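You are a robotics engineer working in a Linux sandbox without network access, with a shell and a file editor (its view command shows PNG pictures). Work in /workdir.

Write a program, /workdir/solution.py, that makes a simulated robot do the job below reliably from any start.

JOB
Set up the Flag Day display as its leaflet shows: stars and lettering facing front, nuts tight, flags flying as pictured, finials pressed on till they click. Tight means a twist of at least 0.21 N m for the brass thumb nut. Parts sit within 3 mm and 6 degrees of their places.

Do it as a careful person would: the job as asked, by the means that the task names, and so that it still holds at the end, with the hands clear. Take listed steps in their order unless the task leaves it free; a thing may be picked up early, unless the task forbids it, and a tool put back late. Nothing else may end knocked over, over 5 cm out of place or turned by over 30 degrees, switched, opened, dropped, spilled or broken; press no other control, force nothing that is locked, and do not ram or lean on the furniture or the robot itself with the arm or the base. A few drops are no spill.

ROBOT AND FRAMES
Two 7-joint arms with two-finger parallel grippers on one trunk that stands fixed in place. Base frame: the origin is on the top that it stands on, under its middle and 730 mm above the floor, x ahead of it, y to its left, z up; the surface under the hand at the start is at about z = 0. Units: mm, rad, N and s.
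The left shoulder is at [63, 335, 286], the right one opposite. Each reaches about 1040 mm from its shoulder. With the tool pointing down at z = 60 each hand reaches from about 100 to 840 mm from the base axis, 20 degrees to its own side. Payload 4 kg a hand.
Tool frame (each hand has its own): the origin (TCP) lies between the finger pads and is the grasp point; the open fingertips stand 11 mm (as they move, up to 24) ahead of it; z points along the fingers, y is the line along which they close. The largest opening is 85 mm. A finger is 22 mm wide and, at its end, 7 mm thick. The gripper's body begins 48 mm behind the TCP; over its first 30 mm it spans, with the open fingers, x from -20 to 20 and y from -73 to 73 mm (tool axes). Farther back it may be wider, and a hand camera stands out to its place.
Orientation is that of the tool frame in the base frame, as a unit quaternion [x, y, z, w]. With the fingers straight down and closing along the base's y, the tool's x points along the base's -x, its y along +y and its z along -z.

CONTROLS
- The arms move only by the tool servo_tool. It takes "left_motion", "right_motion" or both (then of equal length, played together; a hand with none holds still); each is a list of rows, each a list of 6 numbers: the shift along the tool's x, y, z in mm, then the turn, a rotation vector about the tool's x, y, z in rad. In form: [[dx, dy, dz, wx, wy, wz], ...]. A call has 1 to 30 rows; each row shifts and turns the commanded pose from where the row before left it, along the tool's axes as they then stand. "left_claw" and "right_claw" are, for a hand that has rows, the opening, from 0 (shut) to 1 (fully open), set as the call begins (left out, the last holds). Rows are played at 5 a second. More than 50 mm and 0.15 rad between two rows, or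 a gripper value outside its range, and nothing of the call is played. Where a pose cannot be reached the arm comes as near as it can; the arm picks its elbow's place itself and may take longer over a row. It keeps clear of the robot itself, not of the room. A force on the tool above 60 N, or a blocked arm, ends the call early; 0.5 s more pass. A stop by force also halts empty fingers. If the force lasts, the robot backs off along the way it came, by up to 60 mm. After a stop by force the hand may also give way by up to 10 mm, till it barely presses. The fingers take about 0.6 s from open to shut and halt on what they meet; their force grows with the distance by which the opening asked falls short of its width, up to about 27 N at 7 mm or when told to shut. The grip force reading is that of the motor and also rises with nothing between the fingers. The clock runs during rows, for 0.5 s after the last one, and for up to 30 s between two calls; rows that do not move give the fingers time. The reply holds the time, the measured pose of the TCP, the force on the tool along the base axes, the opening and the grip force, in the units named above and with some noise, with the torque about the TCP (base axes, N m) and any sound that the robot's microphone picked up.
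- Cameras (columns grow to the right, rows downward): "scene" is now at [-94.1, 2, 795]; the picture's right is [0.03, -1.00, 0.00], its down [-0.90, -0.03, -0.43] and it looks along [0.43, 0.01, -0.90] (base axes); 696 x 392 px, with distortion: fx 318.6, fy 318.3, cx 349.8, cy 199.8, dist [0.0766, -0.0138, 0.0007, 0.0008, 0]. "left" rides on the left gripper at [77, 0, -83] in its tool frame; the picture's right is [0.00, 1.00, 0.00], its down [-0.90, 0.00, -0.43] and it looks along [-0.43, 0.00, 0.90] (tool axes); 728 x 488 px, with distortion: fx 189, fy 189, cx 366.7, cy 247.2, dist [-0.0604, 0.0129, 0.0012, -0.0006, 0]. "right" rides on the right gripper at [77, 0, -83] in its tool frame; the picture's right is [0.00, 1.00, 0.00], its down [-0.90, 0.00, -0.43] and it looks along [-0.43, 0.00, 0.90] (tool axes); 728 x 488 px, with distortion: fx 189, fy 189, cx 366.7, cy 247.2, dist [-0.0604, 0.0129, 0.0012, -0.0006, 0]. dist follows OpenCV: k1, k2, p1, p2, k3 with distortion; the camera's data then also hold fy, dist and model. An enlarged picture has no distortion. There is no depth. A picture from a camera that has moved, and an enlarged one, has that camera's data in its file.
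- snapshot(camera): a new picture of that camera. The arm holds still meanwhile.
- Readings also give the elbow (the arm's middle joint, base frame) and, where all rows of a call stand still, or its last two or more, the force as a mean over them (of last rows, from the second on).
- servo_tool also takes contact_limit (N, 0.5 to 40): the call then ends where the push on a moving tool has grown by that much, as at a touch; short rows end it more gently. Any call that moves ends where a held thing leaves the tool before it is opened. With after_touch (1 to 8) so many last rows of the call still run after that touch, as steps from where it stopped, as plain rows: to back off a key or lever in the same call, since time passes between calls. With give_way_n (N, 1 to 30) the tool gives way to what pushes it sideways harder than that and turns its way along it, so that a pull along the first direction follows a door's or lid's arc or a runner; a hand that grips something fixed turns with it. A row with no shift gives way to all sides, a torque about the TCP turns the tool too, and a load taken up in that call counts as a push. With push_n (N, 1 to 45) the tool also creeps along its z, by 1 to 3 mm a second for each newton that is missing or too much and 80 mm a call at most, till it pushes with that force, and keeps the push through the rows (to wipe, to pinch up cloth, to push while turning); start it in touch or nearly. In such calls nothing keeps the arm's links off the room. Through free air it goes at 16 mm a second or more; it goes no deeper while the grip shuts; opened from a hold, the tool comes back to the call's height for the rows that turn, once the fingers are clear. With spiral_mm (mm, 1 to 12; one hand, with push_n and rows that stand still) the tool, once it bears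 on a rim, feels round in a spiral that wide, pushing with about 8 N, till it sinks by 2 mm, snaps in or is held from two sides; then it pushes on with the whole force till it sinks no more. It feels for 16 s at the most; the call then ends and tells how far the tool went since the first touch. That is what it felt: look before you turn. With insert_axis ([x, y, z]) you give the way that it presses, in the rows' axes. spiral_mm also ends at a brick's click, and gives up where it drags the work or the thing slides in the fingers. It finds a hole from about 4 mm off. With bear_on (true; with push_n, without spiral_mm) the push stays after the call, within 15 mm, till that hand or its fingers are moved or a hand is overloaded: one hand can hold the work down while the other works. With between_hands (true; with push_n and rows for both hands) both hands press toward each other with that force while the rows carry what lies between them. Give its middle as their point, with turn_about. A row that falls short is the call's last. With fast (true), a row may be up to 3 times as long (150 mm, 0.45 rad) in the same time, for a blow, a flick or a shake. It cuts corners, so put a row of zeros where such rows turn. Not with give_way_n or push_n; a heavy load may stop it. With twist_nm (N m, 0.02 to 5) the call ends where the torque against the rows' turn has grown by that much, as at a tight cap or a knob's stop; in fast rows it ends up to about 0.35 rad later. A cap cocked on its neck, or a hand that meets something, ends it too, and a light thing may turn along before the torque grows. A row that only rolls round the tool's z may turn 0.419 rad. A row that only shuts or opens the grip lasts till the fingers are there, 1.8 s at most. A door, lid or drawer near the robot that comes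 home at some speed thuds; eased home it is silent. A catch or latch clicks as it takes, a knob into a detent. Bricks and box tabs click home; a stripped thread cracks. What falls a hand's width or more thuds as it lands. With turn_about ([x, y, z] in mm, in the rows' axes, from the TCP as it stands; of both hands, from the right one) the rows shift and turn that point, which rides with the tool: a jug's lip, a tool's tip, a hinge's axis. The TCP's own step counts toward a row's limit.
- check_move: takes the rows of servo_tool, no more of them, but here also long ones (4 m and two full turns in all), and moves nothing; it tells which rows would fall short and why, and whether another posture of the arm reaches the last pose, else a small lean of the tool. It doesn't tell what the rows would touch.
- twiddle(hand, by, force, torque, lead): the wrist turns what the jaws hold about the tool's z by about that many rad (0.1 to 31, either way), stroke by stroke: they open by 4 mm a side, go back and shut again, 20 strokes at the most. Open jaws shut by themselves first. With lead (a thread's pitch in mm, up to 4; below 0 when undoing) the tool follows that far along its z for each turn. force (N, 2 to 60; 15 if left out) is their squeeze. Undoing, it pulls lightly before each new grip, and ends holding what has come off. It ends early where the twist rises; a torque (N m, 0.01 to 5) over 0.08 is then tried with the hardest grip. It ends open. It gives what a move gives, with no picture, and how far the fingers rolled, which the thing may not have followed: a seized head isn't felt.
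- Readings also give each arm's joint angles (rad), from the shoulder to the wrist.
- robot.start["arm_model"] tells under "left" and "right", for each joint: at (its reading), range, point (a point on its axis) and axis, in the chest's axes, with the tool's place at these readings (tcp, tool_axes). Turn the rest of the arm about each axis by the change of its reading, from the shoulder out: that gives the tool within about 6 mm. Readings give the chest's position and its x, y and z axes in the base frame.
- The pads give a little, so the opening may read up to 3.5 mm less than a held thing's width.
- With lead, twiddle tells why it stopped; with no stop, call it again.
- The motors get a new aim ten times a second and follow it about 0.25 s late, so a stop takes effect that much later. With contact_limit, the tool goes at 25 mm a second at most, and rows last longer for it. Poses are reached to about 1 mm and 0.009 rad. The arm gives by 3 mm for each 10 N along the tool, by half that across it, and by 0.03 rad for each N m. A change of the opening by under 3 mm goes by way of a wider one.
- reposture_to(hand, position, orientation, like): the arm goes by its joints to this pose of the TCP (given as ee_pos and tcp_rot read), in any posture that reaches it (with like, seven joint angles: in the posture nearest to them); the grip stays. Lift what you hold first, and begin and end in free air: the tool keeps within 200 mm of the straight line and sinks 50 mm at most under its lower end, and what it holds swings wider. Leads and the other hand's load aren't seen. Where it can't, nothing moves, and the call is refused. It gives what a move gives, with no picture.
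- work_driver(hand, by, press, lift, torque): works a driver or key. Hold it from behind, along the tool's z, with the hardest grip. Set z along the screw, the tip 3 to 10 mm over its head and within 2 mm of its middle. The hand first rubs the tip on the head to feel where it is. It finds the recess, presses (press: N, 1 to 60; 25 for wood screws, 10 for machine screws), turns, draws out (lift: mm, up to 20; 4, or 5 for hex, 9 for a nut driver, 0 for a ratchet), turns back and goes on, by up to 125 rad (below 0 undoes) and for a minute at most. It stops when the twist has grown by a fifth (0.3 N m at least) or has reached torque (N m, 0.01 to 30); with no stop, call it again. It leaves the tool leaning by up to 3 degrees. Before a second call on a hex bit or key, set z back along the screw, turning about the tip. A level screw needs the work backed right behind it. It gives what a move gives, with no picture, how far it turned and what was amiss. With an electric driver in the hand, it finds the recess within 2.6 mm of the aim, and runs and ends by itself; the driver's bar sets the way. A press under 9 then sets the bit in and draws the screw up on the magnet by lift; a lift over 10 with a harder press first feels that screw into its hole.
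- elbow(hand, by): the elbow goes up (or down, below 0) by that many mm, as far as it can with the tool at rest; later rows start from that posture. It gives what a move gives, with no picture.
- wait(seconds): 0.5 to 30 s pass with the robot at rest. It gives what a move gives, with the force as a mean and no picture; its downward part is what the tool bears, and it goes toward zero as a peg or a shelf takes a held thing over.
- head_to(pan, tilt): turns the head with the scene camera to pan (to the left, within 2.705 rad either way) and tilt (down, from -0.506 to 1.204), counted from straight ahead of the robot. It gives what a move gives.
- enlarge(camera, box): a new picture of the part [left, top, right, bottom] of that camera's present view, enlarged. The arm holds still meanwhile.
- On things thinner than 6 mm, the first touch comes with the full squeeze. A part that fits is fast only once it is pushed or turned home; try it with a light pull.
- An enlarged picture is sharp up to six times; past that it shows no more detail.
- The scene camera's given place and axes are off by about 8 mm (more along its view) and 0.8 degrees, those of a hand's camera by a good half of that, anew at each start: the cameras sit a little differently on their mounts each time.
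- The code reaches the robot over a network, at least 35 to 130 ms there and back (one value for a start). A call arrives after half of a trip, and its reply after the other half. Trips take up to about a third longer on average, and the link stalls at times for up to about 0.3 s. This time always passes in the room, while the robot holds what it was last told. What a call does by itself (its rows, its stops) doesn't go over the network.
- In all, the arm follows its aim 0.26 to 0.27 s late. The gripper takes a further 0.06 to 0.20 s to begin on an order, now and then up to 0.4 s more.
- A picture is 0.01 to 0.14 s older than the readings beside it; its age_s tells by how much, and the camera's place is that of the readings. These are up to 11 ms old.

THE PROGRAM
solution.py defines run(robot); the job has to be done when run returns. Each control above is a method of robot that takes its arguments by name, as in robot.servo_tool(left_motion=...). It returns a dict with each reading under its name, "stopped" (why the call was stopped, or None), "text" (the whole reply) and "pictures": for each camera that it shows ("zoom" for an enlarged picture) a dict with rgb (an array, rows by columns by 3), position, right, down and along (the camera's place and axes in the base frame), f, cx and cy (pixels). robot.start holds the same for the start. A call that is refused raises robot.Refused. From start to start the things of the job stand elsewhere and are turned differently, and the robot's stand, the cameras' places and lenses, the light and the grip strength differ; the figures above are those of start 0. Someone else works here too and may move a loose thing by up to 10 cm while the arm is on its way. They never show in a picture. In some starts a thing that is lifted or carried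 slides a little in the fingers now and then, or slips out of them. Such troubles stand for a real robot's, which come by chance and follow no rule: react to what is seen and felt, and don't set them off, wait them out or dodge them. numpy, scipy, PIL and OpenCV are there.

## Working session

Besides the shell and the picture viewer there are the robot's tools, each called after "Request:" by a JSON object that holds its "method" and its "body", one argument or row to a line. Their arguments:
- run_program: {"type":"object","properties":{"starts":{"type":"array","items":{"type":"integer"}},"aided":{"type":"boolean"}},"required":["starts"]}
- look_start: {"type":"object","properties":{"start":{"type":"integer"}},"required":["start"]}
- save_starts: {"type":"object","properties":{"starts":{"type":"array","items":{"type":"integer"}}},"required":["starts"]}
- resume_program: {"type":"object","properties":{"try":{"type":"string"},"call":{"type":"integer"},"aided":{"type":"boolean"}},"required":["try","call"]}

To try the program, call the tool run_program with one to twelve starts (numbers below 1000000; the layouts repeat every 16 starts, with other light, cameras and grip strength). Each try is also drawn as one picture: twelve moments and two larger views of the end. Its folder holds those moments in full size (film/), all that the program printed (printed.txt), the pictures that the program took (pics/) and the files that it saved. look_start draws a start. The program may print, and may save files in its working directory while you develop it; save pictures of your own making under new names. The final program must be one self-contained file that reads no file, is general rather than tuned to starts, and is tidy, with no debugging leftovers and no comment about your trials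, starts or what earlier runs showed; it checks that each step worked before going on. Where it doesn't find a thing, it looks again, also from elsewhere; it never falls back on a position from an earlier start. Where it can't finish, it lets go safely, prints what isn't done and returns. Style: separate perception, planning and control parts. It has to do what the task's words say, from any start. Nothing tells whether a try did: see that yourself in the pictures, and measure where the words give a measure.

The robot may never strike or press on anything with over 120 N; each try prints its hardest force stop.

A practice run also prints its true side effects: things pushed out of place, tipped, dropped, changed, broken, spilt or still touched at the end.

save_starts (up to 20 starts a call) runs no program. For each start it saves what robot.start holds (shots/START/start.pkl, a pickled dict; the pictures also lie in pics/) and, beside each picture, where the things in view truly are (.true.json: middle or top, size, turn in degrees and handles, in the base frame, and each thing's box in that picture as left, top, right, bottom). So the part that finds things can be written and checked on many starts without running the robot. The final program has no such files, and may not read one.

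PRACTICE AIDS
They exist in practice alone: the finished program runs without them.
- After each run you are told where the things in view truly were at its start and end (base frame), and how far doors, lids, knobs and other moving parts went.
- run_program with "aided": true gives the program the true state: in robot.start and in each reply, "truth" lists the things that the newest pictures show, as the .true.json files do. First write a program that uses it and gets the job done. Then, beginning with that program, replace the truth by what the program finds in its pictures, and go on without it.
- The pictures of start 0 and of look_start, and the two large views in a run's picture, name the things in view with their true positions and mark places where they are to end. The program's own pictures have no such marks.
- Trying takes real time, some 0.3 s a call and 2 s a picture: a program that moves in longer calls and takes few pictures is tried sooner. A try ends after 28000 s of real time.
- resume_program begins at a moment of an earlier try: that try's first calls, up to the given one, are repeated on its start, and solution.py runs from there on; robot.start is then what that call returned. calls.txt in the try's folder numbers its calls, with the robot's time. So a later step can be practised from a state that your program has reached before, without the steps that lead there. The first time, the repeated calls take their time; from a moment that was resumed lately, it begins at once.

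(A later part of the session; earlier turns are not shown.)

```bash
cd /workdir && sed -n 430,700p src/e_job.py; cat dev/tail.py
```

```text
            hand.feel_towards(self.tool_for(shift(z=-depth)), force, 0.8)
            trace("pressed", force, self.offset())
            if self.place.link.clicks > clicks:
                return
        if self.offset()[2, 3] > 5:
            raise Setback(f"the {self.step.name} does not go onto the staff")
        hand.set_fingers(self.step.width + 5)
        hand.load = None
        for force in (16.0, 26.0):
            tips, over = hand.aim @ shift(z=fingertip(4)), self.goal() @ shift(z=FINIAL_HEIGHT + 12)
            hand.glide(frame(over[:3, 3] - tips[:3, 3]) @ hand.aim, 10.0)
            hand.set_fingers(4.0)
            hand.feel_towards(frame(-26 * self.way_out) @ hand.aim, force, 0.9)
            if self.place.link.clicks > clicks:
                return hand.move_by(12 * self.way_out)
        raise Setback(f"the {self.step.name} does not click")

    def screw_down(self):
        """Turns the nut, which is held on the start of its thread, stroke by stroke till it is tight."""
        hand, width, goal, lead = self.hand, self.step.width, self.goal(), THREAD_PITCH / (2 * np.pi)
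        back, forth = free_roll(hand.arm, hand.posture, hand_balls(width + 9) + (0, 0, -3, 0), self.place.obstacles())
        trace("roll", back, forth)
        if forth - back < 0.7:
            raise Setback(f"no room to turn the {self.step.name}")
        first = [self.tool_for(shift(z=THREAD_LENGTH - 0.5 - lead * roll) @ turn(-roll * Z))
                 for roll in np.arange(0, min(forth, 3.0) + 0.01, 0.13)]
        hand.play(rows_through([hand.aim] + first))
        turned = roll = 0.13 * (len(first) - 1)
        hand.load, seated = None, False
        for _ in range(int(75 / (forth - back)) + 3):
            height = 0.0 if seated else max(THREAD_LENGTH - lead * turned, 0.0)
            start = goal @ shift(z=height) @ turn(-back * Z) @ grip_at(2.3, 0, 0, 0, width).tool
            there = hand.aim @ turn((back - roll) * Z)
            hand.play([STILL] * 2 + rolling_rows(back - roll) + rows_between(there, start, 5.0), width + 8)
            if seated:
                hand.squeeze()
                twists = []
                for _ in range(int(min(2.4, forth - back) / 0.15)):
                    hand.play(rolling_rows(0.15), 0.0)
                    twists.append(-hand.reading("torque") @ hand.tool[:3, 2])
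                trace("twists", np.array(twists))
                if max(twists) > TIGHT:
                    return
                roll, seated = back + 0.15 * len(twists), False
            else:
                reply = hand.play([STILL] * 3 + rolling_rows(forth - back, min(height, lead * (forth - back))), 0.0, twist_nm=0.16)
                roll = back + (-heading(inverse(goal @ turn(-back * Z)) @ hand.tool @ TOOL_DOWN) + 0.3) % (2 * np.pi) - 0.3
                turned, seated = turned + roll - back, bool(reply["stopped"])
                trace("stroke", turned, hand.posture, hand.reading("elbow"))
                if not hand.holds(width):
                    raise Setback(f"the {self.step.name} is not on its stud")
        raise Setback(f"the {self.step.name} does not get tight")

    def insert(self):
        if self.shape is PLAQUE:
            self.slot_in()
        elif self.shape is NUT:
            self.touch_off()
            self.enter(np.eye(4), 1.3)
            self.screw_down()
        elif self.shape is FINIAL:
            self.enter(np.eye(4), 3.0, rounds=(2, 2, 3))
            self.press_on()
        else:
            self.enter(np.eye(4), 6.0)
            self.slide_home()

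    def turn_flag(self, plan, angle):
        """Turns a flag in its socket by its finial."""
        hand, finial = self.hand, plan.pick.part
        self.way_out = finial[:3, 2]
        hand.set_fingers(self.step.width + self.step.play)
        self.place.travel(plan.pick.hover, plan.pick.posture)
        if not hand.feel_towards(finial @ plan.grip, 3.0)["stopped"]:
            hand.squeeze()
        if hand.holds(self.step.width):
            hand.glide(finial @ turn(angle * Z) @ plan.grip, 1.0)
        self.let_go()

    def back_out(self):
        """Draws the held part out of its seat, if it is in or near it."""
        x, y, height = self.offset()[:3, 3]
        if np.hypot(x, y) < 25 and -30 < height < self.step.entry + 15:
            self.hand.feel_towards(frame((self.step.entry + 20 - height) * self.way_out) @ self.hand.aim, 10.0)

    def seat(self):
        for attempt in range(4):
            try:
                if attempt == 2:
                    self.place.refind_display()
                self.hover(self.goal() if attempt else None)
                checkpoint(self.place, step=self.step, like=self.like)
                return self.insert()
            except Setback as setback:
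                trace("setback while seating:", setback)
                if not self.hand.load or not self.hand.holds(self.step.width):
                    raise
                self.back_out()
        raise Setback(f"the {self.step.name} cannot be seated")

    def inspect(self):
        """Checks that the part sits in its place, and enters it as mounted; or else, if it is there at all, as loose."""
        goal = self.step.goal() @ self.like
        if self.shape in FLAGS.values():
            self.step.thing = Thing(self.shape, sagged(goal, SOCKET_DEPTH / 2))
            self.room.mounted.append(self.step.thing)
            try:
                pose = self.place.sight_flag(self.step)
            finally:
                self.room.mounted.pop()
                self.step.thing = None
        elif self.shape is FINIAL:
            pose = goal
        else:
            screens = boxes_of(thing for thing in [self.room.foot] + self.room.mounted if self.shape is not PLINTH)
            view = self.place.look(around(goal, self.shape.points, 12), screens)
            sigma = (2, 0.3, 6, 0.02, 0.08, 0) if self.shape is PLAQUE else (0.6, 0.6, 4, 0.02, 0.02, 0.2 * (self.shape is NUT))
            fit = fit_pose(self.shape, [view], goal, goal, sigma, 6)
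            trace("inspect", self.step.name, goal, fit, show=(view, self.shape, fit.pose))
            pose = fit.pose if fit.holds(0.3) else None
        true_state(self.place, self.step)
        if pose is None:
            raise Setback(f"the {self.step.name} is not seen in its place")
        askew = (inverse(goal) @ pose)[2, 3] > 2.8 or goal[:3, 2] @ pose[:3, 2] < np.cos(4.5 * DEG)
        if askew and self.shape is not NUT and not self.step.retaken:
            trace("MISPLACED", inverse(goal) @ pose)
            self.step.retaken = True
            self.room.loose.append(Thing(self.shape, pose, np.inf))
            raise Setback(f"the {self.step.name} sits askew")
        if self.shape in FLAGS.values():
            goal = sagged(goal, SOCKET_DEPTH / 2) @ turn(heading(inverse(goal) @ pose) * Z)
        self.step.thing = Thing(self.shape, goal)
        self.room.mounted.append(self.step.thing)

    def break_off(self):
        """After a setback: frees the hand, and returns the spot near which the part should be."""
        hand = self.hand
        if hand.load and hand.holds(self.step.width):
            try:
                self.put_back()
            except Setback as setback:
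                trace("not put back:", setback)
                hand.feel_towards(shift(z=45) @ hand.aim, 10.0)
                self.set_down()
        else:
            if hand.load and np.linalg.norm((hand.held - self.source.pose)[:2, 3]) < 25:
                self.room.loose.append(self.source)     # it has most likely fallen back
            hand.load = None
            hand.set_fingers(max(self.step.width, hand.opening) + 5)
            hand.feel_towards(frame(40 * self.way_out) @ hand.aim, 10.0)
        return hand.tool[:3, 3] * (1, 1, 0)


class Job:
    """Goes through the leaflet's steps, and tries again after setbacks."""
    SETBACKS = 6        # in a row

    def __init__(self, robot):
        self.place = Workplace(robot)
        self.arms = [hand.arm for hand in self.place.hands.values()]
        self.foot, self.stages = leaflet_steps()
        self.handling = None
        self.last_spot = None       # where a part was last missed

    def persist(self, action):
        for remaining in reversed(range(self.SETBACKS)):
            try:
                return action()
            except Setback as setback:
                trace("SETBACK", setback)
                if self.handling:
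                    handling, self.handling = self.handling, None
                    self.last_spot = handling.break_off()
                if not remaining:
                    raise

    def do_one_of(self, steps):
        place, room, shape = self.place, self.place.room, steps[0].shape
        checkpoint(place)
        if room.missing(shape, room.things()) and (self.last_spot is not None or not room.known(shape)):
            place.look_again(shape, room.foot.pose[:3, 3] if self.last_spot is None else self.last_spot)
        self.last_spot = None
        if not room.known(shape):
            raise DeadEnd(f"no part for the {steps[0].name} is to be found")
        things = room.known(shape)[:len(steps)]
        plan = plan_stage(self.arms, self.tolls(), steps, things, room)
        if plan is None:
            return self.stand_up(steps[0], things)
        trace("plan", plan.step.name, plan.arm.side, plan.cost, plan.grip)
        place.take_over(plan.arm.side)
        self.handling = Handling(place, plan.step)
        self.handling.fetch(plan)
        self.handling.seat()
        self.handling.let_go()
        self.handling.inspect()
        self.handling = None

    def stand_up(self, step, things):
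        """Moves a part that cannot be seated from where it lies to where it stands free."""
        place = self.place
        plan = plan_stage(self.arms, self.tolls(), [step.towards(home) for home in place.room.homes(step.shape)], things, place.room)
        if plan is None:
            place.room.loose = [thing for thing in place.room.loose if thing not in things]
            raise Setback(f"the part for the {step.name} cannot be got at")
        trace("plan", "standing " + plan.step.name, plan.arm.side, plan.cost, plan.grip)
        place.take_over(plan.arm.side)
        self.handling = Handling(place, step)
        self.handling.fetch(plan)
        self.handling.source, self.handling.taken_at = Thing(step.shape, plan.step.seat, np.inf), None
        self.handling.put_back()
        self.handling = None
        raise Setback(f"the part for the {step.name} had to be moved first")

    def do_all(self):
        if self.foot.thing is None:
            self.persist(self.place.survey)
            self.foot.thing = self.place.room.foot
        for steps in self.stages:
            while todo := [step for step in steps if step.thing is None]:
                self.persist(lambda: self.do_one_of(todo))
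        checkpoint(self.place)
        for tolerance in STRAIGHT:
            if not any([self.persist(lambda: self.straighten(finial, tolerance)) for finial in self.stages[-1]]):
                return
        raise Setback("the flags do not stay straight")

    def straighten(self, finial, tolerance):
        """Looks how the flag under that finial flies and, if need be, turns it. Returns whether it had to."""
        place, flag = self.place, finial.base
        pose = place.sight_flag(flag, finial.thing)
        if pose is None:
            raise Setback(f"the {flag.name} is not seen with its finial")
        flag.thing.pose = pose
        finial.thing.pose, twist = finial.goal(), flag.twist()
        trace("twist", flag.name, twist / DEG)
        true_state(place, flag)
        if abs(twist) < tolerance:
            return False
        plan = plan_regrip(self.arms, self.tolls(), finial, place.room)
        place.take_over(plan.arm.side)
        self.handling = Handling(place, finial)
        self.handling.turn_flag(plan, -twist)
        self.handling, flag.thing.pose = None, pose @ turn(-twist * Z)
        return True

    def tolls(self):
        """What it costs to bring each hand into play."""
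        return {side: 0.0 if hand is self.place.hand else 0.25 if hand.calibrated else 0.5 for side, hand in self.place.hands.items()}

    def undone(self):
        return [step.name for steps in self.stages for step in steps if step.thing is None]


def run(robot):
    job = Job(robot)
    try:
        job.do_all()
    except (Setback, DeadEnd) as reason:
        trace('STOPPED', reason)
        print(f"Stopped, because {reason}. Not done: {', '.join(job.undone()) or 'the last check'}.")
    if job.place.hand and not job.place.hand.load:
        with suppress(Setback):
            job.place.park(job.place.hand)


# ---------------- development only ----------------
import os as _os, pickle as _pickle, time as _time, traceback as _tb, sys as _sys
_LOG = open('log.txt', 'w', buffering=1); _N = [0, 0]; _T0 = _time.time()
def _f(a):
    if isinstance(a, Fit): return 'fit[sup %.2f/%.2f n %d v %s mr %s sd %s]' % (a.support, a.weakest, a.count, np.round(a.values[:3], 2), np.round(a.values[3:6] * 1e3, 1), np.round(a.spread[:3], 2))
    if isinstance(a, np.ndarray) and a.shape == (4, 4): return '<%.2f %.2f %.2f | %.2f %.2f %.2f>' % (*a[:3, 3], *(Rotation.from_matrix(a[:3, :3]).as_euler('xyz') / DEG))
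    if isinstance(a, np.ndarray): return str(np.round(a, 2).tolist())
    if isinstance(a, (float, np.floating)): return '%.2f' % a
    return str(a)
def trace(*a, show=None):
    tag = ''
    if show:
        v, shape, pose = show; im = v.rgb.copy()
        pts, n, h = visible_edges(shape, inverse(v.pose) @ pose, v)
        for u, hh in zip(v.project(carry(pose, pts)), h): cv2.circle(im, (int(u[0] * 16), int(u[1] * 16)), 12, (255, 255, 0) if hh else (0, 255, 0), -1, cv2.LINE_AA, 4)
        _N[1] += 1; tag = ' @o%03d' % _N[1]; cv2.imwrite('o%03d.jpg' % _N[1], im[:, :, ::-1], [1, 90])
    _LOG.write('* ' + ' '.join(_f(x) for x in a) + tag + '\n')
def true_state(job, step):
    t = job.link.readings.get('truth'); key = step.shape.name.split()[0]
    if t:
        for x in (t['things'] if isinstance(t, dict) else t):
            if key in x['name'] and ('flag' in x['name']) == ('flag' in step.shape.name or key == 'plaque') and np.linalg.norm(np.array(x['centre']) - step.goal()[:3, 3]) < 140: _LOG.write('  truth %s\n' % {k: v for k, v in x.items() if k != 'box'})
_SHAPES = {s.name: s for s in [FOOT, PLINTH, ARCH, NUT, FINIAL, LEAFLET, PLAQUE, *FLAGS.values()]}
_SHAPES['in holder'] = PLAQUE_IN_HOLDER; _SHAPES['fallen'] = FALLEN_FINIAL; _JOB = []
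_init = Job.__init__
def _init2(self, robot): _init(self, robot); _JOB[:] = [self]
Job.__init__ = _init2
def _name(s): return s and next(k for k, v in _SHAPES.items() if v is s)
def _state(job):
    P = job.place; steps = [job.foot] + [s for st in job.stages for s in st]; T = P.room.things()
    ix = lambda t: T.index(t) if t in T else None
    return dict(things=[(t.shape.name, t.pose, t.certainty, _name(t.outline)) for t in T], steps={s.name: ix(s.thing) for s in steps},
                room={k: [ix(t) for t in getattr(P.room, k)] for k in ('leaflets', 'loose', 'mounted')},
                stands={'rack' if b is RACK else 'holder': p for b, p in P.room.stands.items()}, searches=P.searches, limit=P.room.right_limit, hand=P.hand.side, wood=P.head.camera.wood,
                hands={s: (h.stated_mount, h.mount, h.calibrated, h.camera.wood, h.load and h.load.name, h.in_hand, h.aim) for s, h in P.hands.items()},
                readings={k: v for k, v in P.link.readings.items() if k != 'pictures'}, start=P.link.robot.first, last=job.last_spot,
                source=job.handling and job.handling.source and job.handling.source.pose)
def checkpoint(place, step=None, **extra):
    _pickle.dump((_state(_JOB[0]), step and step.name, extra), open('state_%d.pkl' % _N[0], 'wb')); _LOG.write('# checkpoint %d\n' % _N[0])
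def _restore(robot, path):
    S, stepname, extra = _pickle.load(open(path, 'rb')); now = robot.start; robot.start = robot.first = S['start']
    job = Job(robot); P = job.place; P.link.readings.update(S['readings']); P.link.readings.update({k: v for k, v in now.items() if k != 'pictures'})
    T = [Thing(_SHAPES[t[0]], t[1], t[2], _SHAPES.get(t[3]) if len(t) > 3 else None) for t in S['things']]; P.room.foot = T[0]
    for k, v in S['room'].items(): setattr(P.room, k, [T[i] for i in v])
    steps = {s.name: s for s in [job.foot] + [s for st in job.stages for s in st]}
    for n, i in S['steps'].items(): steps[n].thing = None if i is None else T[i]
    if isinstance(S['stands'], dict): P.room.stands = {RACK if k == 'rack' else HOLDER: p for k, p in S['stands'].items()}; P.searches = S['searches']
    else: P.room.stands = {k: p @ inverse(k.pose) for p, h in S['stands'][2:] for k in (RACK, HOLDER) if np.allclose(h, k.half)}
    P.room.right_limit = S['limit']; P.hand = P.hands[S['hand']]; P.head.camera.wood = S['wood']; job.last_spot = S.get('last')
    for s, (sm, m, c, w, l, ih, aim) in S['hands'].items():
        h = P.hands[s]; h.aim = aim; h.stated_mount, h.mount, h.calibrated, h.camera.wood, h.load, h.in_hand = sm, m, c, w, l and _SHAPES[l], ih
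    if stepname:
        H = job.handling = Handling(P, steps[stepname]); H.like = extra.get('like'); H.way_out = H.goal()[:3, 2]
        if S.get('source') is not None: H.source = Thing(H.shape, S['source'])
    return job
def _short(l):
    for a, b in (('np.float64', ''), (" hand): the force on the tool changed by as much as was asked; the commanded pose now lies on the row's line, as far along as the tool got", ') TOUCH'), ('stopped=stopped in ', ''), ("'camera': ", ''), ("'contact_limit'", 'lim'), ("'right_claw'", 'claw'), ("'left_claw'", 'claw'), (', ', ' '), ('[0.0 0.0 0.0]', '0')): l = l.replace(a, b)
    return l
class _Spy:
    def __init__(s, r): s.r, s.start, s.first, s.Refused = r, r.start, r.start, r.Refused
    def __getattr__(s, name):
        def call(**k):
            side = k.get('hand') or ('left' if 'left_motion' in k else 'right'); rows = k.get(side + '_motion')
            a = {x: (round(y, 2) if isinstance(y, float) else y) for x, y in k.items() if 'motion' not in x and x not in ('position', 'orientation', 'like', 'hand')}
            try: r = getattr(s.r, name)(**k)
            except s.Refused as e: _LOG.write('REFUSED %s %s %s\n' % (name, k, e)); raise
            _N[0] += 1; line = '%d %s %s' % (_N[0], name[:5], a or '')
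            if rows: line += ' %dr%s' % (len(rows), _f(np.sum(rows, axis=0)[:3]))
            if side + '_ee_pos' in r and name not in ('head_to',):
                line += ' %s t%.0f p%s F%s w%s g%.0f' % (side[0], r['clock'], r[side + '_ee_pos'], r[side + '_force'], r[side + '_gripper_width'], r[side + '_grasp_force'])
                if 'like' in k: line += ' dq%.2f' % np.abs(np.array(k['like']) - r[side + '_joint angles']).max()
                known = tuple(x + ':' for x in r)
                line += ' ' + ' | '.join(l for l in r['text'].split('\n') if l.strip() and not l.startswith(known))
                line += ''.join(' %s=%s' % (x, r[x]) for x in r if r[x] is not None and 'joints allow' not in x and not x.startswith('stopped in') and x not in ('text', 'pictures', 'clock', 'truth') and not x.startswith(('left_', 'right_', 'chest', 'head ')))
            _LOG.write(_short(line) + '\n'); return r
        return call
_look = Hand.look
def _keep(self, *a, **k):
    v = _look(self, *a, **k)
    _pickle.dump(dict(png=cv2.imencode('.png', v.rgb)[1], pose=v.pose, f=v.f, centre=v.centre, wood=v.wood, tool=v.tool, opening=self.opening, in_hand=self.in_hand,
                      screens=[(type(b).__name__, b.pose, b.half) for b in v.screens]), open('v%d.pkl' % _N[0], 'wb')); return v
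Hand.look = _keep
_fetch = Handling.fetch; DROP = {}
def _fetch_and_drop(self, plan):
    _fetch(self, plan)
    if 'truth' in self.place.link.robot.first and self.step.name in DROP:
        up, tip = DROP.pop(self.step.name); h = self.hand; trace('TEST DROP', up, tip)
        h.glide(shift(z=up) @ h.aim @ turn(tip * Y)); h.play([STILL] * 2, self.step.width + 6); h.squeeze()
    if 'truth' in self.place.link.robot.first and self.step.name in SHIFT:
        dx, dy, a = SHIFT.pop(self.step.name); trace('TEST SHIFT', self.room.foot.pose); self.room.move_foot(shift(dx, dy) @ self.room.foot.pose @ turn(a * Z))
SHIFT = {}; DROPS = {}
Handling.fetch = _fetch_and_drop
_run = run
def run(robot):
    spy = _Spy(robot)
    t = robot.start.get('truth')
    for x in ((t['things'] if isinstance(t, dict) else t) if t else []):
        for k, v in DROPS.items():
            if 'foot' in x['name'] and np.linalg.norm(np.array(x['centre'][:2]) - k) < 4: DROP.update(v)
    try:
        if RESUME:
            _N[0] = int(RESUME.split('_')[-1][:-4]); experiment(_restore(spy, RESUME))
        else: _run(spy)
    except Exception: _LOG.write(_tb.format_exc()); print(_tb.format_exc()[-600:])
    _LOG.write('END real %.0f s\n' % (_time.time() - _T0))
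def experiment(job):
    if job.handling: H = job.handling; H.measure_grip(); H.insert(); H.let_go(); H.inspect(); job.handling = None
    job.do_all()
RESUME = None
```

```bash
cd /workdir && cat src/d_control.py
```

```text
# ======================================================================================
# Control
# ======================================================================================

STILL = [0.0] * 6


class Link:
    """Calls the robot and keeps its newest readings."""

    def __init__(self, robot):
        self.robot, self.readings = robot, dict(robot.start)
        self.clicks = 0

    def call(self, control, **arguments):
        try:
            reply = getattr(self.robot, control)(**arguments)
        except self.robot.Refused as refusal:
            raise Refusal(f"{control} was refused: {refusal}") from refusal
        self.readings.update(reply)
        self.clicks += any(sound in str(reply.get("heard")) for sound in ("snap", "click"))
        return reply


def stated_pose(picture):
    return from_axes(picture["position"], (picture["right"], picture["down"], picture["along"]))


class Camera:
    def __init__(self, link, name):
        self.link, self.name = link, name
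        self.first = link.readings["pictures"][name]
        self.wood = None

    def take(self, pose, points):
        """A picture, enlarged so that it just holds the points if any are given; pose is where the camera is."""
        if points is None:
            return self.link.call("snapshot", camera=self.name)["pictures"][self.name]
        local = carry(inverse(pose), points)
        rays = np.c_[np.clip(local[:, :2] / np.maximum(local[:, 2:], 1.0), -2, 2), np.ones(len(local))]
        lens = np.array([[self.first["f"], 0, self.first["cx"]], [0, self.first["fy"], self.first["cy"]], [0, 0, 1]])
        pixels = cv2.projectPoints(rays, np.zeros(3), np.zeros(3), lens, np.asarray(self.first["dist"], float))[0][:, 0]
        size = np.array(self.first["rgb"].shape[1::-1])
        low, high = np.clip(pixels.min(axis=0), 0, size), np.clip(pixels.max(axis=0), 0, size)
        span = size * np.clip(((high - low) / size).max(), 1 / 6, 1)
        corner = np.clip((low + high - span) / 2, 0, size - span)
        return self.link.call("enlarge", camera=self.name, box=[int(n) for n in (*corner, *(corner + span))])["pictures"]["zoom"]

    def view(self, picture, pose):
        view = View(picture, pose)
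        if self.wood is None:
            self.wood = wood_colour(view)
        view.wood = self.wood
        return view


class Head:
    def __init__(self, link):
        self.link, self.camera = link, Camera(link, "scene")

    def look(self, pan):
        self.link.call("head_to", pan=float(pan), tilt=1.05)
        picture = self.camera.take(None, None)
        return self.camera.view(picture, stated_pose(picture))


def rows_through(poses):
    """Rows of servo_tool that lead from the first pose through the others."""
    steps = [inverse(a) @ b for a, b in zip(poses, poses[1:])]
    return [[float(value) for value in (*step[:3, 3], *rotation_vector(step))] for step in steps]


def rows_between(start, goal, pace):
    """Rows for the straight way between two poses, at most pace mm each."""
    count = int(np.ceil(max(distance(start, goal) / pace, angle_between(start, goal) / 0.12, 1e-3)))
    return rows_through([blend(start, goal, share) for share in np.linspace(0, 1, count + 1)])


def rolling_rows(angle, sink=0.0, pace=0.41):
    """Rows that roll the tool about its z while it goes along it."""
    count = max(1, int(np.ceil(abs(angle) / pace)))
    return [[0.0, 0.0, float(sink / count), 0.0, 0.0, float(angle / count)]] * count


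class Hand:
    """One arm with its gripper and its camera."""

    def __init__(self, link, side):
        self.link, self.side, self.camera = link, side, Camera(link, side)
        self.arm = Arm(side, link.readings["arm_model"][side], from_axes(link.readings["chest position"], link.readings["chest axes"]))
        self.stated_mount = inverse(self.arm.forward(self.posture[None])[0][0]) @ stated_pose(self.camera.first)
        self.mount, self.calibrated = self.stated_mount, False
        self.aim = self.tool                        # the commanded pose, which rows are counted from
        self.load, self.in_hand = None, None        # the shape that is held, and its pose in the tool frame

    def reading(self, name):
        return np.array(self.link.readings[f"{self.side}_{name}"], float)

    @property
    def tool(self):
        return frame(self.reading("ee_pos"), Rotation.from_quat(self.reading("tcp_rot")).as_matrix())

    @property
    def posture(self):
        return self.reading("joint angles")

    @property
    def opening(self):
        return float(self.reading("gripper_width"))

    @property
    def held(self):
        return self.tool @ self.in_hand

    def bulk(self):
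        return carried_bulk(self.load, self.in_hand, self.opening) if self.load else hand_balls(self.opening)

    def load_boxes(self):
        return [box.moved(self.held) for box in self.load.boxes] if self.load else []

    def rightmost(self):
        """The least y of the arm and its hand."""
        centres, radii = self.arm.link_balls(self.posture[None])
        bulk = self.bulk()
        return min((centres[0, :, 1] - radii).min(), (carry(self.tool, bulk[:, :3])[:, 1] - bulk[:, 3]).min())

    def look(self, points=None, screens=()):
        """A view of the points. The picture's axes tell the tool's turn more finely than its reading does."""
        picture = self.camera.take(self.tool @ self.mount, points)
        tool = frame(self.reading("ee_pos"), (stated_pose(picture) @ inverse(self.stated_mount))[:3, :3])
        view = self.camera.view(picture, tool @ self.mount)
        view.tool, view.screens = tool, [box.moved(tool) for box in hand_boxes(self.opening)] + list(screens)
        return view

    def sees(self, points, across):
        """Whether the camera has the points in a near and free view that is not edge-on to the plane with that normal."""
        camera = self.tool @ self.mount
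        local = carry(inverse(camera), points)
        inside = (np.abs(local[:, :2]) < local[:, 2:] * (1.3, 0.9)).all() and local[:, 2].max() < 380
        hidden = any(box.moved(self.tool).hides(camera[:3, 3], points).any() for box in hand_boxes(self.opening))
        return inside and not hidden and abs(unit(camera[:3, 3] - points.mean(axis=0)) @ across) > 0.4

    def play(self, rows, opening=None, **options):
        """Plays rows and keeps track of the commanded pose. Returns the reply."""
        if opening is not None:
            options[f"{self.side}_claw"] = float(np.clip(opening / FULL_OPENING, 0, 1))
        reply = self.link.call("servo_tool", **{f"{self.side}_motion": rows}, **options)
        line = [self.aim]
        for row in rows:
            line += [line[-1] @ nudge(np.multiply(row, share)) for share in np.linspace(0.1, 1, 10)]
        if "push_n" in options or "give_way_n" in options or "twist_nm" in options and reply["stopped"]:
            self.aim = self.tool
        elif reply["stopped"]:
            self.aim = min(line, key=lambda pose: distance(pose, self.tool) + 100 * angle_between(pose, self.tool))
        else:
            self.aim = line[-1]
        if reply["stopped"] and not options.keys() & {"contact_limit", "push_n", "twist_nm"}:
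            raise Setback(f"the {self.side} arm was stopped: {reply['stopped']}")
        return reply

    def follow(self, poses, pace=30.0):
        """Goes straight from one of the poses to the next."""
        rows = [row for start, goal in zip([self.aim, *poses], poses) for row in rows_between(start, goal, pace)] + [STILL]
        for first in range(0, len(rows), 30):
            self.play(rows[first:first + 30])
        if distance(self.tool, poses[-1]) > 12 or angle_between(self.tool, poses[-1]) > 0.15:
            self.aim = self.tool
            raise Setback(f"the {self.side} arm fell short of its goal")

    def glide(self, goal, pace=30.0):
        self.follow([goal], pace)

    def feel_towards(self, goal, force, pace=5.0, **options):
        """Goes straight towards the pose till it is there or meets that force. Returns the reply."""
        rows = rows_between(self.aim, goal, max(pace, distance(self.aim, goal) / 28))
        return self.play(rows + [STILL], contact_limit=force, **options)

    def move_by(self, way, pace=12.0):
        self.glide(frame(way) @ self.aim, pace)

    def swing(self, posture):
        """Goes by the joints to the posture; where that is refused, takes the tool along the same path by rows."""
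        tool = self.arm.forward(posture[None])[0][0]
        try:
            reply = self.link.call("reposture_to", hand=self.side, position=tool[:3, 3].tolist(), like=posture.tolist(),
                                   orientation=Rotation.from_matrix(tool[:3, :3]).as_quat().tolist())
        except Refusal:
            return self.follow(self.arm.forward(np.linspace(self.posture, posture, 16)[1:])[0], 40.0)
        self.aim = tool
        if reply["stopped"] or distance(self.tool, tool) > 12:
            self.aim = self.tool
            raise Setback(f"the {self.side} arm did not get across: {reply['stopped']}")

    def travel(self, goal, posture, boxes):
        """Takes the tool, with what it holds, around the boxes to the pose."""
        if np.abs(posture - self.posture).max() < 0.12 and distance(self.tool, goal) < 25:
            return self.glide(goal)
        route = plan_route(self.arm, self.tool, self.posture, goal, posture, self.bulk(), boxes)
        out = self.arm.forward(route[:1])[0][0]
        if distance(self.tool, out) > 5:
            self.glide(out)
        for stop in route[1:]:
            self.swing(stop)
        if distance(self.aim, goal) > 2:
            self.glide(goal)

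    def set_fingers(self, opening):
        if abs(opening - self.opening) > 1.5:
            self.play([STILL] * 2, opening)

    def squeeze(self):
        self.play([STILL] * 3, 0.0)

    def holds(self, width):
        return width - 4.5 < self.opening < width + 2.5
```

```bash
cd /workdir && sed -n 1,330p src/c_planning.py
```

```text
# ======================================================================================
# Planning
# ======================================================================================

class Setback(Exception):
    """An attempt went wrong in a way that another attempt may mend."""


class Refusal(Setback):
    """The robot refused a call, and did not move."""


class DeadEnd(Exception):
    """The job cannot be finished."""


@dataclass(eq=False)
class Thing:
    shape: Shape
    pose: np.ndarray
    certainty: float = 0.0      # the score of the best picture of it
    outline: Shape = None       # what shows of it, if that is less than its shape

    def way_out(self):
        """The shift that frees it: along its own z if it stands in or on something, else off the table."""
        return 40 * self.pose[:3, 2] if upright(self.pose) and self.pose[2, 3] > 2 else 14 * Z

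    def middle(self):
        return carry(self.pose, self.shape.points.mean(axis=0))

    def boxes(self):
        return [box.moved(self.pose) for box in self.shape.boxes]


def boxes_of(things):
    return [box for thing in things for box in thing.boxes()]


class Arm:
    """One arm's kinematics. Postures come in arrays, one row of seven joint angles each."""
    LOWEST = np.array([-2.8, -1.2, -2.8, 0.3, -2.6, 0.2, -2.9])
    HIGHEST = np.array([2.8, 2.0, 2.8, 2.47, 2.6, 1.98, 2.9])
    SWIVELS = (0.0, -0.6, 0.6, -1.2, 1.2)

    def __init__(self, side, model, chest):
        self.side, self.zero = side, np.array(model["at"])
        self.points = carry(chest, model["point"])
        self.axes = unit(np.array(model["axis"]) @ chest[:3, :3].T)
        self.tool = chest @ from_axes(model["tcp"], model["tool_axes"])
        self.spin = np.sign(self.axes[0, 2])
        # Out of the other arm's way: the left arm turns aside, the right one, which has the wall beside it, stands up.
        self.parked = np.array([0.7 * self.spin, -0.25, 0, 1.5, 0, 1.89, 0] if side == "left" else [0, -0.45, 0, 0.75, 0, 1.3, 0])

    def forward(self, postures):
        """The tool's poses, and the points and directions of the joints' axes."""
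        motion = np.tile(np.eye(4), (len(postures), 1, 1))
        points, axes = [], []
        for point, axis, angle in zip(self.points, self.axes, (postures - self.zero).T):
            points.append(motion[:, :3, :3] @ point + motion[:, :3, 3])
            axes.append(motion[:, :3, :3] @ axis)
            step = np.tile(np.eye(4), (len(postures), 1, 1))
            step[:, :3, :3] = Rotation.from_rotvec(angle[:, None] * axis).as_matrix()
            step[:, :3, 3] = point - step[:, :3, :3] @ point
            motion = motion @ step
        return motion @ self.tool, np.stack(points, axis=1), np.stack(axes, axis=1)

    def solve(self, tools, swivel):
        """Postures that reach the poses with the third joint at swivel, and their strain (infinite if out of reach)."""
        wrists = tools[:, :3, 3] - WRIST_BACK * tools[:, :3, 2] - self.points[1]
        postures = np.tile([0.0, 0.4, 0.0, 1.6, 0.0, 1.1, 0.0], (len(tools), 1))
        postures[:, 0], postures[:, 2] = self.spin * np.arctan2(wrists[:, 1], wrists[:, 0]), swivel
        free, open_ = [0, 1, 3, 4, 5], np.arange(len(tools))
        for _ in range(18):
            now, points, axes = self.forward(postures[open_])
            goal, pointing = tools[open_], now[:, None, :3, 2]
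            miss = np.c_[(goal[:, :3, 3] - now[:, :3, 3]) / 300, goal[:, :3, 2] - now[:, :3, 2]]
            slopes = np.concatenate([np.cross(axes, now[:, None, :3, 3] - points) / 300, np.cross(axes, pointing)], axis=2)[:, free]
            step = np.linalg.solve(slopes @ slopes.transpose(0, 2, 1) + 2e-3 * np.eye(5), slopes @ miss[:, :, None])[:, :, 0]
            postures[np.ix_(open_, free)] += step / np.maximum(1, np.abs(step).max(axis=1, keepdims=True) / 0.5)
            open_ = open_[np.abs(miss).max(axis=1) > 3e-3]
            if not len(open_):
                break
        now, _, axes = self.forward(postures)
        x_now, x_goal = now[:, :3, 0], tools[:, :3, 0]
        postures[:, 6] = np.arctan2((np.cross(x_now, x_goal) * axes[:, 6]).sum(axis=1), (x_now * x_goal).sum(axis=1))
        slack = np.minimum(postures - self.LOWEST, self.HIGHEST - postures)
        strain = 0.4 * (np.clip(1 - slack / 0.3, 0, 1) ** 2).sum(axis=1) + 0.15 * np.abs(swivel)
        strain[(slack < 0).any(axis=1)] = np.inf
        strain[open_] = np.inf
        return postures, strain

    def joints(self, postures):
        """Shoulder, elbow, wrist and flange."""
        tools, points, _ = self.forward(postures)
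        return points[:, 1], points[:, 3], points[:, 5], tools[:, :3, 3] - 175 * tools[:, :3, 2]

    def link_balls(self, postures):
        shoulder, elbow, wrist, flange = self.joints(postures)
        links = ((shoulder, elbow, 7), (elbow, wrist, 6), (wrist, flange, 3))
        centres = [start + share * (end - start) for start, end, count in links for share in np.arange(1, count + 1) / count]
        return np.stack(centres[2:], axis=1), np.array([50] * 4 + [62] + [46] * 5 + [54] + [42] * 3, float)

    def boxes(self, posture):
        shoulder, elbow, wrist, flange = (point[0] for point in self.joints(posture[None]))
        tool = self.forward(posture[None])[0][0]
        return [Box.along(shoulder * (1, 1, 0), shoulder, 55), Box.along(shoulder, elbow, 58), Box.along(elbow, wrist, 52),
                Box.along(wrist, flange, 48), Box.spanning((-58, 104), (-73, 73), (-190, 24)).moved(tool)]


def crowding(centres, radii, margins, boxes):
    """For each row of balls, how far they intrude on their margins around the boxes; infinite where they would touch."""
    cost, middles = np.zeros(len(centres)), centres.mean(axis=1)
    nearby = (np.linalg.norm(centres - middles[:, None], axis=2) + radii + margins).max(axis=1)
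    for box in boxes:
        rows = np.flatnonzero((box.gaps(middles) < nearby) & np.isfinite(cost))
        gaps = box.gaps(centres[rows]) - radii
        cost[rows] += np.where(gaps.min(axis=1) < 0.3, np.inf, np.maximum(1 - (gaps / margins).min(axis=1), 0) ** 2)
    return cost


def hand_crowding(tools, bulk, boxes, extra=0.0):
    """The crowding of balls that ride with the tool: those near the fingertips need the least margin."""
    margins = np.clip(4 + 0.1 * (20 - bulk[:, 2]), 4, 30) + extra
    return crowding(carry_each(tools, bulk[:, :3]), bulk[:, 3], margins, boxes)


def arm_crowding(arm, postures, boxes):
    centres, radii = arm.link_balls(postures)
    return crowding(centres, radii, np.full(len(radii), 45.0), boxes)


def rate(arm, strokes, bulk, boxes):
    """The cost of each stroke (a few tool poses that are passed in one posture), and the posture for its last pose."""
    count, length = strokes.shape[:2]
    cost = hand_crowding(strokes.reshape(-1, 4, 4), bulk, boxes).reshape(count, length).max(axis=1)
    best, chosen = np.full(count, np.inf), np.zeros((count, 7))
    for swivel in Arm.SWIVELS:
        rows = np.flatnonzero(np.isfinite(cost) & (best > 0.15 * abs(swivel) + 0.05))
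        if len(rows):
            postures, strain = arm.solve(strokes[rows].reshape(-1, 4, 4), swivel)
            valid = np.isfinite(strain)
            strain[valid] += arm_crowding(arm, postures[valid], boxes)
            strain, postures = strain.reshape(-1, length).max(axis=1), postures.reshape(-1, length, 7)
            strain[np.ptp(postures, axis=1).max(axis=1) > 1.5] = np.inf
            better = strain < best[rows]
            best[rows[better]], chosen[rows[better]] = strain[better], postures[better, -1]
    return cost + best, chosen


# ---- Grips ----

@dataclass(eq=False)
class Grip:
    tool: np.ndarray        # the tool's pose in the part's frame
    cost: float


def grip_at(height, aside, azimuth, tilt, width, cost=0.0):
    """A grip with the fingertips at that height of the part and that far aside, across the closing line.
    It is turned by azimuth about the part's z, and tilted about the closing line."""
    tool = turn(azimuth * DEG * Z) @ shift(aside, 0, height) @ TOOL_DOWN @ turn(tilt * DEG * Y) @ shift(z=-fingertip(width))
    return Grip(tool, cost + 0.25 * (tilt / 30) ** 2)


def corner_drop(tilt):
    """How far below the middle of a tilted fingertip its corner lies."""
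    return 9.0 * abs(np.sin(tilt * DEG))


def plinth_grips():
    return [grip_at(2 + corner_drop(tilt), x, azimuth, tilt, 58, (x / 80) ** 2)
            for x, azimuth, tilt in product((-75, -60, -40, -20, 0, 20, 40, 60, 75), (0, 180), (-30, -15, 0, 15, 30))]


def arch_grips():
    return [grip_at(z, x, azimuth, tilt, 54, (x / 50) ** 2 + (z - 22) / 60)
            for x, z, azimuth, tilt in product((-25, 0, 25), (22, 36), (0, 180), (-40, -25, -12, 0, 12, 25, 40))]


def nut_grips():
    return [grip_at(3, 0, 0, 0, 28)]


def plaque_grips():
    return [grip_at(z, x, azimuth, tilt, 6, (x / 60) ** 2 + (z - 22) / 40)
            for x, z, azimuth, tilt in product((-38, -30, 30, 38), (26, 30, 34), (0, 180), range(-40, 41, 10))]


def flag_grips(shape):
    """At the top of the staff: with the fingers on both sides of the banner, or turned any way above it."""
    top = STAFF_LENGTH[shape.colour]
    astride = [grip_at(top - depth, 0, azimuth, tilt, 8, 0.02 * (24 - depth) + 0.0005 * azimuth)
               for depth, azimuth, tilt in product((24, 17, 11), (0, 180), range(-44, 45, 11))]
    azimuths = [angle for angle in range(0, 360, 30 if shape.colour == "red" else 90) if angle % 180]
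    above = [grip_at(top - 13 + corner_drop(tilt), aside, azimuth, tilt, 8, 0.15 + 0.02 * abs(aside) + 0.1 * bool(azimuth % 90))
             for aside, azimuth, tilt in product((-4, 0, 4), azimuths, range(-44, 45, 11))]
    return astride + above


def finial_grips():
    """A tilt below zero brings the camera over the finial, which then hides the staff from it."""
    return [grip_at(z + corner_drop(tilt), x, 0, tilt, 16, 0.03 * abs(x) + 0.03 * (z - 3) + max(-tilt, 0) / 60)
            for x, z, tilt in product((-6, -3, 0, 3, 6), (3, 9), range(-45, 46, 15))]


def likes_of(shape, pose):
    """The poses in which a thing of that shape looks and works the same."""
    count = {FINIAL: 24, NUT: 12, PLINTH: 2}.get(shape, 1)
    angles = np.linspace(0, 2 * np.pi, count, endpoint=False)
    return np.array([pose @ turn(angle * Z) for angle in angles])


@dataclass(eq=False)
class Reach:
    """A way to get at a part: its pose (one of its likes) and the posture in which the hand hovers over it."""
    part: np.ndarray
    hover: np.ndarray
    posture: np.ndarray
    cost: float


def best_reaches(arm, grips, parts, way, bulk, boxes):
    """For each grip the best of the part's poses; way(tool) is the shift from there to where the hand hovers."""
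    tools = [part @ grip for grip in grips for part in parts]
    strokes = np.array([[frame(share * way(tool)) @ tool for share in (0.0, 0.3, 1.0)] for tool in tools])
    cost, postures = rate(arm, strokes, bulk, boxes)
    cost = cost + 0.03 * np.abs(postures[:, 6])
    rows = np.arange(len(grips)) * len(parts) + cost.reshape(len(grips), -1).argmin(axis=1)
    return [Reach(parts[row % len(parts)], strokes[row, -1], postures[row], cost[row]) for row in rows]


def best_viewpoint(arm, target, span, bulk, boxes, azimuth=None, across=None, asides=(0.0,)):
    """A pose, with its posture and cost, from which the hand's camera sees the target from about that far.
    azimuth is the preferred turn of the hand; across is the normal of a plane that is not to be seen edge-on;
    asides tells how far to the side of the picture the target may be, in spans."""
    options = list(product(np.arange(12) * 30 * DEG, (0, -20 * DEG, 20 * DEG, -40 * DEG, 40 * DEG), (1.0, 0.8), asides))
    tools = np.array([frame(target) @ turn(yaw * Z) @ TOOL_DOWN @ turn(tilt * Y) @ shift(-55, aside * share * span, 83 - share * span)
                      for yaw, tilt, share, aside in options])
    yaw, tilt, share, _ = np.transpose(options)
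    eyes = carry_each(tools, np.array([CAMERA_AT]))[:, 0]
    rows = np.arange(len(tools)) if across is None else np.flatnonzero(np.abs(unit(eyes - target) @ across) > 0.55)
    cost, postures = rate(arm, tools[rows, None], bulk + (0, 0, 0, 12), boxes)
    cost += (tilt ** 2 + 1 - share)[rows] + (0.1 * np.abs(postures[:, 6]) if azimuth is None else 1 - np.cos(yaw[rows] - azimuth))
    if across is not None:
        cost += 0.3 * (eyes[rows, 0] > target[0])
    best = cost.argmin()
    return tools[rows[best]], postures[best], cost[best]


# ---- Routes ----

def near_upper_arm(arm, postures, tools, bulk):
    """Infinite for the postures in which something that rides with the tool comes near the arm's own upper link."""
    shoulder, elbow = (point[:, None] for point in arm.joints(postures)[:2])
    centres, link = carry_each(tools, bulk[:, :3]) - shoulder, elbow - shoulder
    shares = np.clip((centres * link).sum(axis=2) / (link * link).sum(axis=2), 0, 1)
    gaps = np.linalg.norm(centres - shares[..., None] * link, axis=2) - bulk[:, 3]
    return np.where(gaps.min(axis=1) < 75, np.inf, 0.0)


def swing_costs(arm, starts, ends, bulk, boxes, samples=32):
    """The cost of going by the joints from each start posture to its end posture."""
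    postures = np.linspace(starts, ends, samples, axis=1).reshape(-1, 7)
    tools = arm.forward(postures)[0]
    cost = 2 * hand_crowding(tools, bulk + (0, 0, 0, 5), boxes, extra=22.0) + arm_crowding(arm, postures, boxes)
    cost += near_upper_arm(arm, postures, tools, bulk)
    cost, places = cost.reshape(-1, samples), tools[:, :3, 3].reshape(-1, samples, 3)
    lean = np.arccos(np.clip(-tools[:, 2, 2], -1, 1)).reshape(-1, samples)
    line = np.linspace(places[:, 0], places[:, -1], samples, axis=1)
    astray = (places[:, :, 2].min(axis=1) < line[:, :, 2].min(axis=1) - 40) | (np.linalg.norm(places - line, axis=2).max(axis=1) > 170)
    return np.where(astray, np.inf, cost.max(axis=1) + cost.mean(axis=1) + 0.5 * np.maximum(lean - 0.8, 0).max(axis=1))


def exits(arm, tool, posture, bulk, boxes):
    """Postures out in the open that straight moves from the tool's pose lead to, and the cost of each move."""
    slants = [unit(np.array([np.cos(a), np.sin(a), 0.5])) for a in np.arange(8) * 45 * DEG]
    ways, lengths = np.array([Z, -tool[:3, 2]] + slants), np.arange(0, 301, 10.0)
    tools = np.array([frame(length * way) @ tool for way in ways for length in lengths])
    postures, strain = arm.solve(tools, posture[2])
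    cost = hand_crowding(tools, bulk, boxes) + arm_crowding(arm, postures, boxes)
    cost[~np.isfinite(strain) | (np.abs(postures - posture).max(axis=1) > 1.5)] = np.inf
    cost, postures = cost.reshape(len(ways), -1), postures.reshape(len(ways), -1, 7)
    cost[:, 0], postures[:, 0] = 0.0, posture
    cost = np.maximum.accumulate(cost, axis=1) + lengths / 1000
    stops = [0, 3, 6, 10, 14, 19, 24, 30]
    others, toll = postures[1:, stops[1:]].reshape(-1, 7), cost[1:, stops[1:]].ravel() + 0.15
    best = np.argsort(toll + swing_costs(arm, others, others, bulk, boxes, samples=1))[:3]
    postures, cost = np.vstack([postures[0, stops], others[best]]), np.append(cost[0, stops], toll[best])
    return postures[np.isfinite(cost)], cost[np.isfinite(cost)]


def plan_route(arm, start, start_posture, goal, goal_posture, bulk, boxes):
    """Straight out, across by the joints (if that is better, by way of a further posture) and straight in.
    Returns the postures between these legs."""
    def table(starts, ends):
        pairs = np.array(list(product(starts, ends)))
        return swing_costs(arm, pairs[:, 0], pairs[:, 1], bulk, boxes).reshape(len(starts), len(ends))

    outs, out_cost = exits(arm, start, start_posture, bulk, boxes)
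    ins, in_cost = exits(arm, goal, goal_posture, bulk, boxes)
    direct = out_cost[:, None] + table(outs, ins) + in_cost
    i, j = np.unravel_index(direct.argmin(), direct.shape)
    best, route = direct[i, j], [outs[i], ins[j]]
    if best > 0.9:
        random = np.random.default_rng(0)
        vias = outs[-1] + random.uniform(size=(400, 1)) * (ins[-1] - outs[-1]) + (0, -0.2, 0, 0, 0, 0, 0)
        vias += random.normal(size=vias.shape) * (0.25, 0.25, 0, 0.3, 0.2, 0.2, 0.8)
        vias = np.clip(vias, Arm.LOWEST + 0.2, Arm.HIGHEST - 0.2)
        vias = vias[swing_costs(arm, vias, vias, bulk, boxes, samples=1) < 0.2][:30]
        if len(vias):
            first, second = out_cost[:, None] + table(outs, vias), in_cost[:, None] + table(ins, vias)
            total = first.min(axis=0) + second.min(axis=0) + 0.3
            k = total.argmin()
            if total[k] < best:
                best, route = total[k], [outs[first[:, k].argmin()], vias[k], ins[second[:, k].argmin()]]
    if not np.isfinite(best):
        raise Setback(f"no clear route for the {arm.side} arm")
    return np.array(route)


# ---- The steps of the leaflet ----

HOVER = 55.0        # how high over a loose part the hand stops to look
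STRAIGHT = np.array([1.75, 2.75, 3.25, 4.0]) * DEG      # how far a banner may be turned, from one last look to the next


@dataclass(eq=False)
class Step:
```

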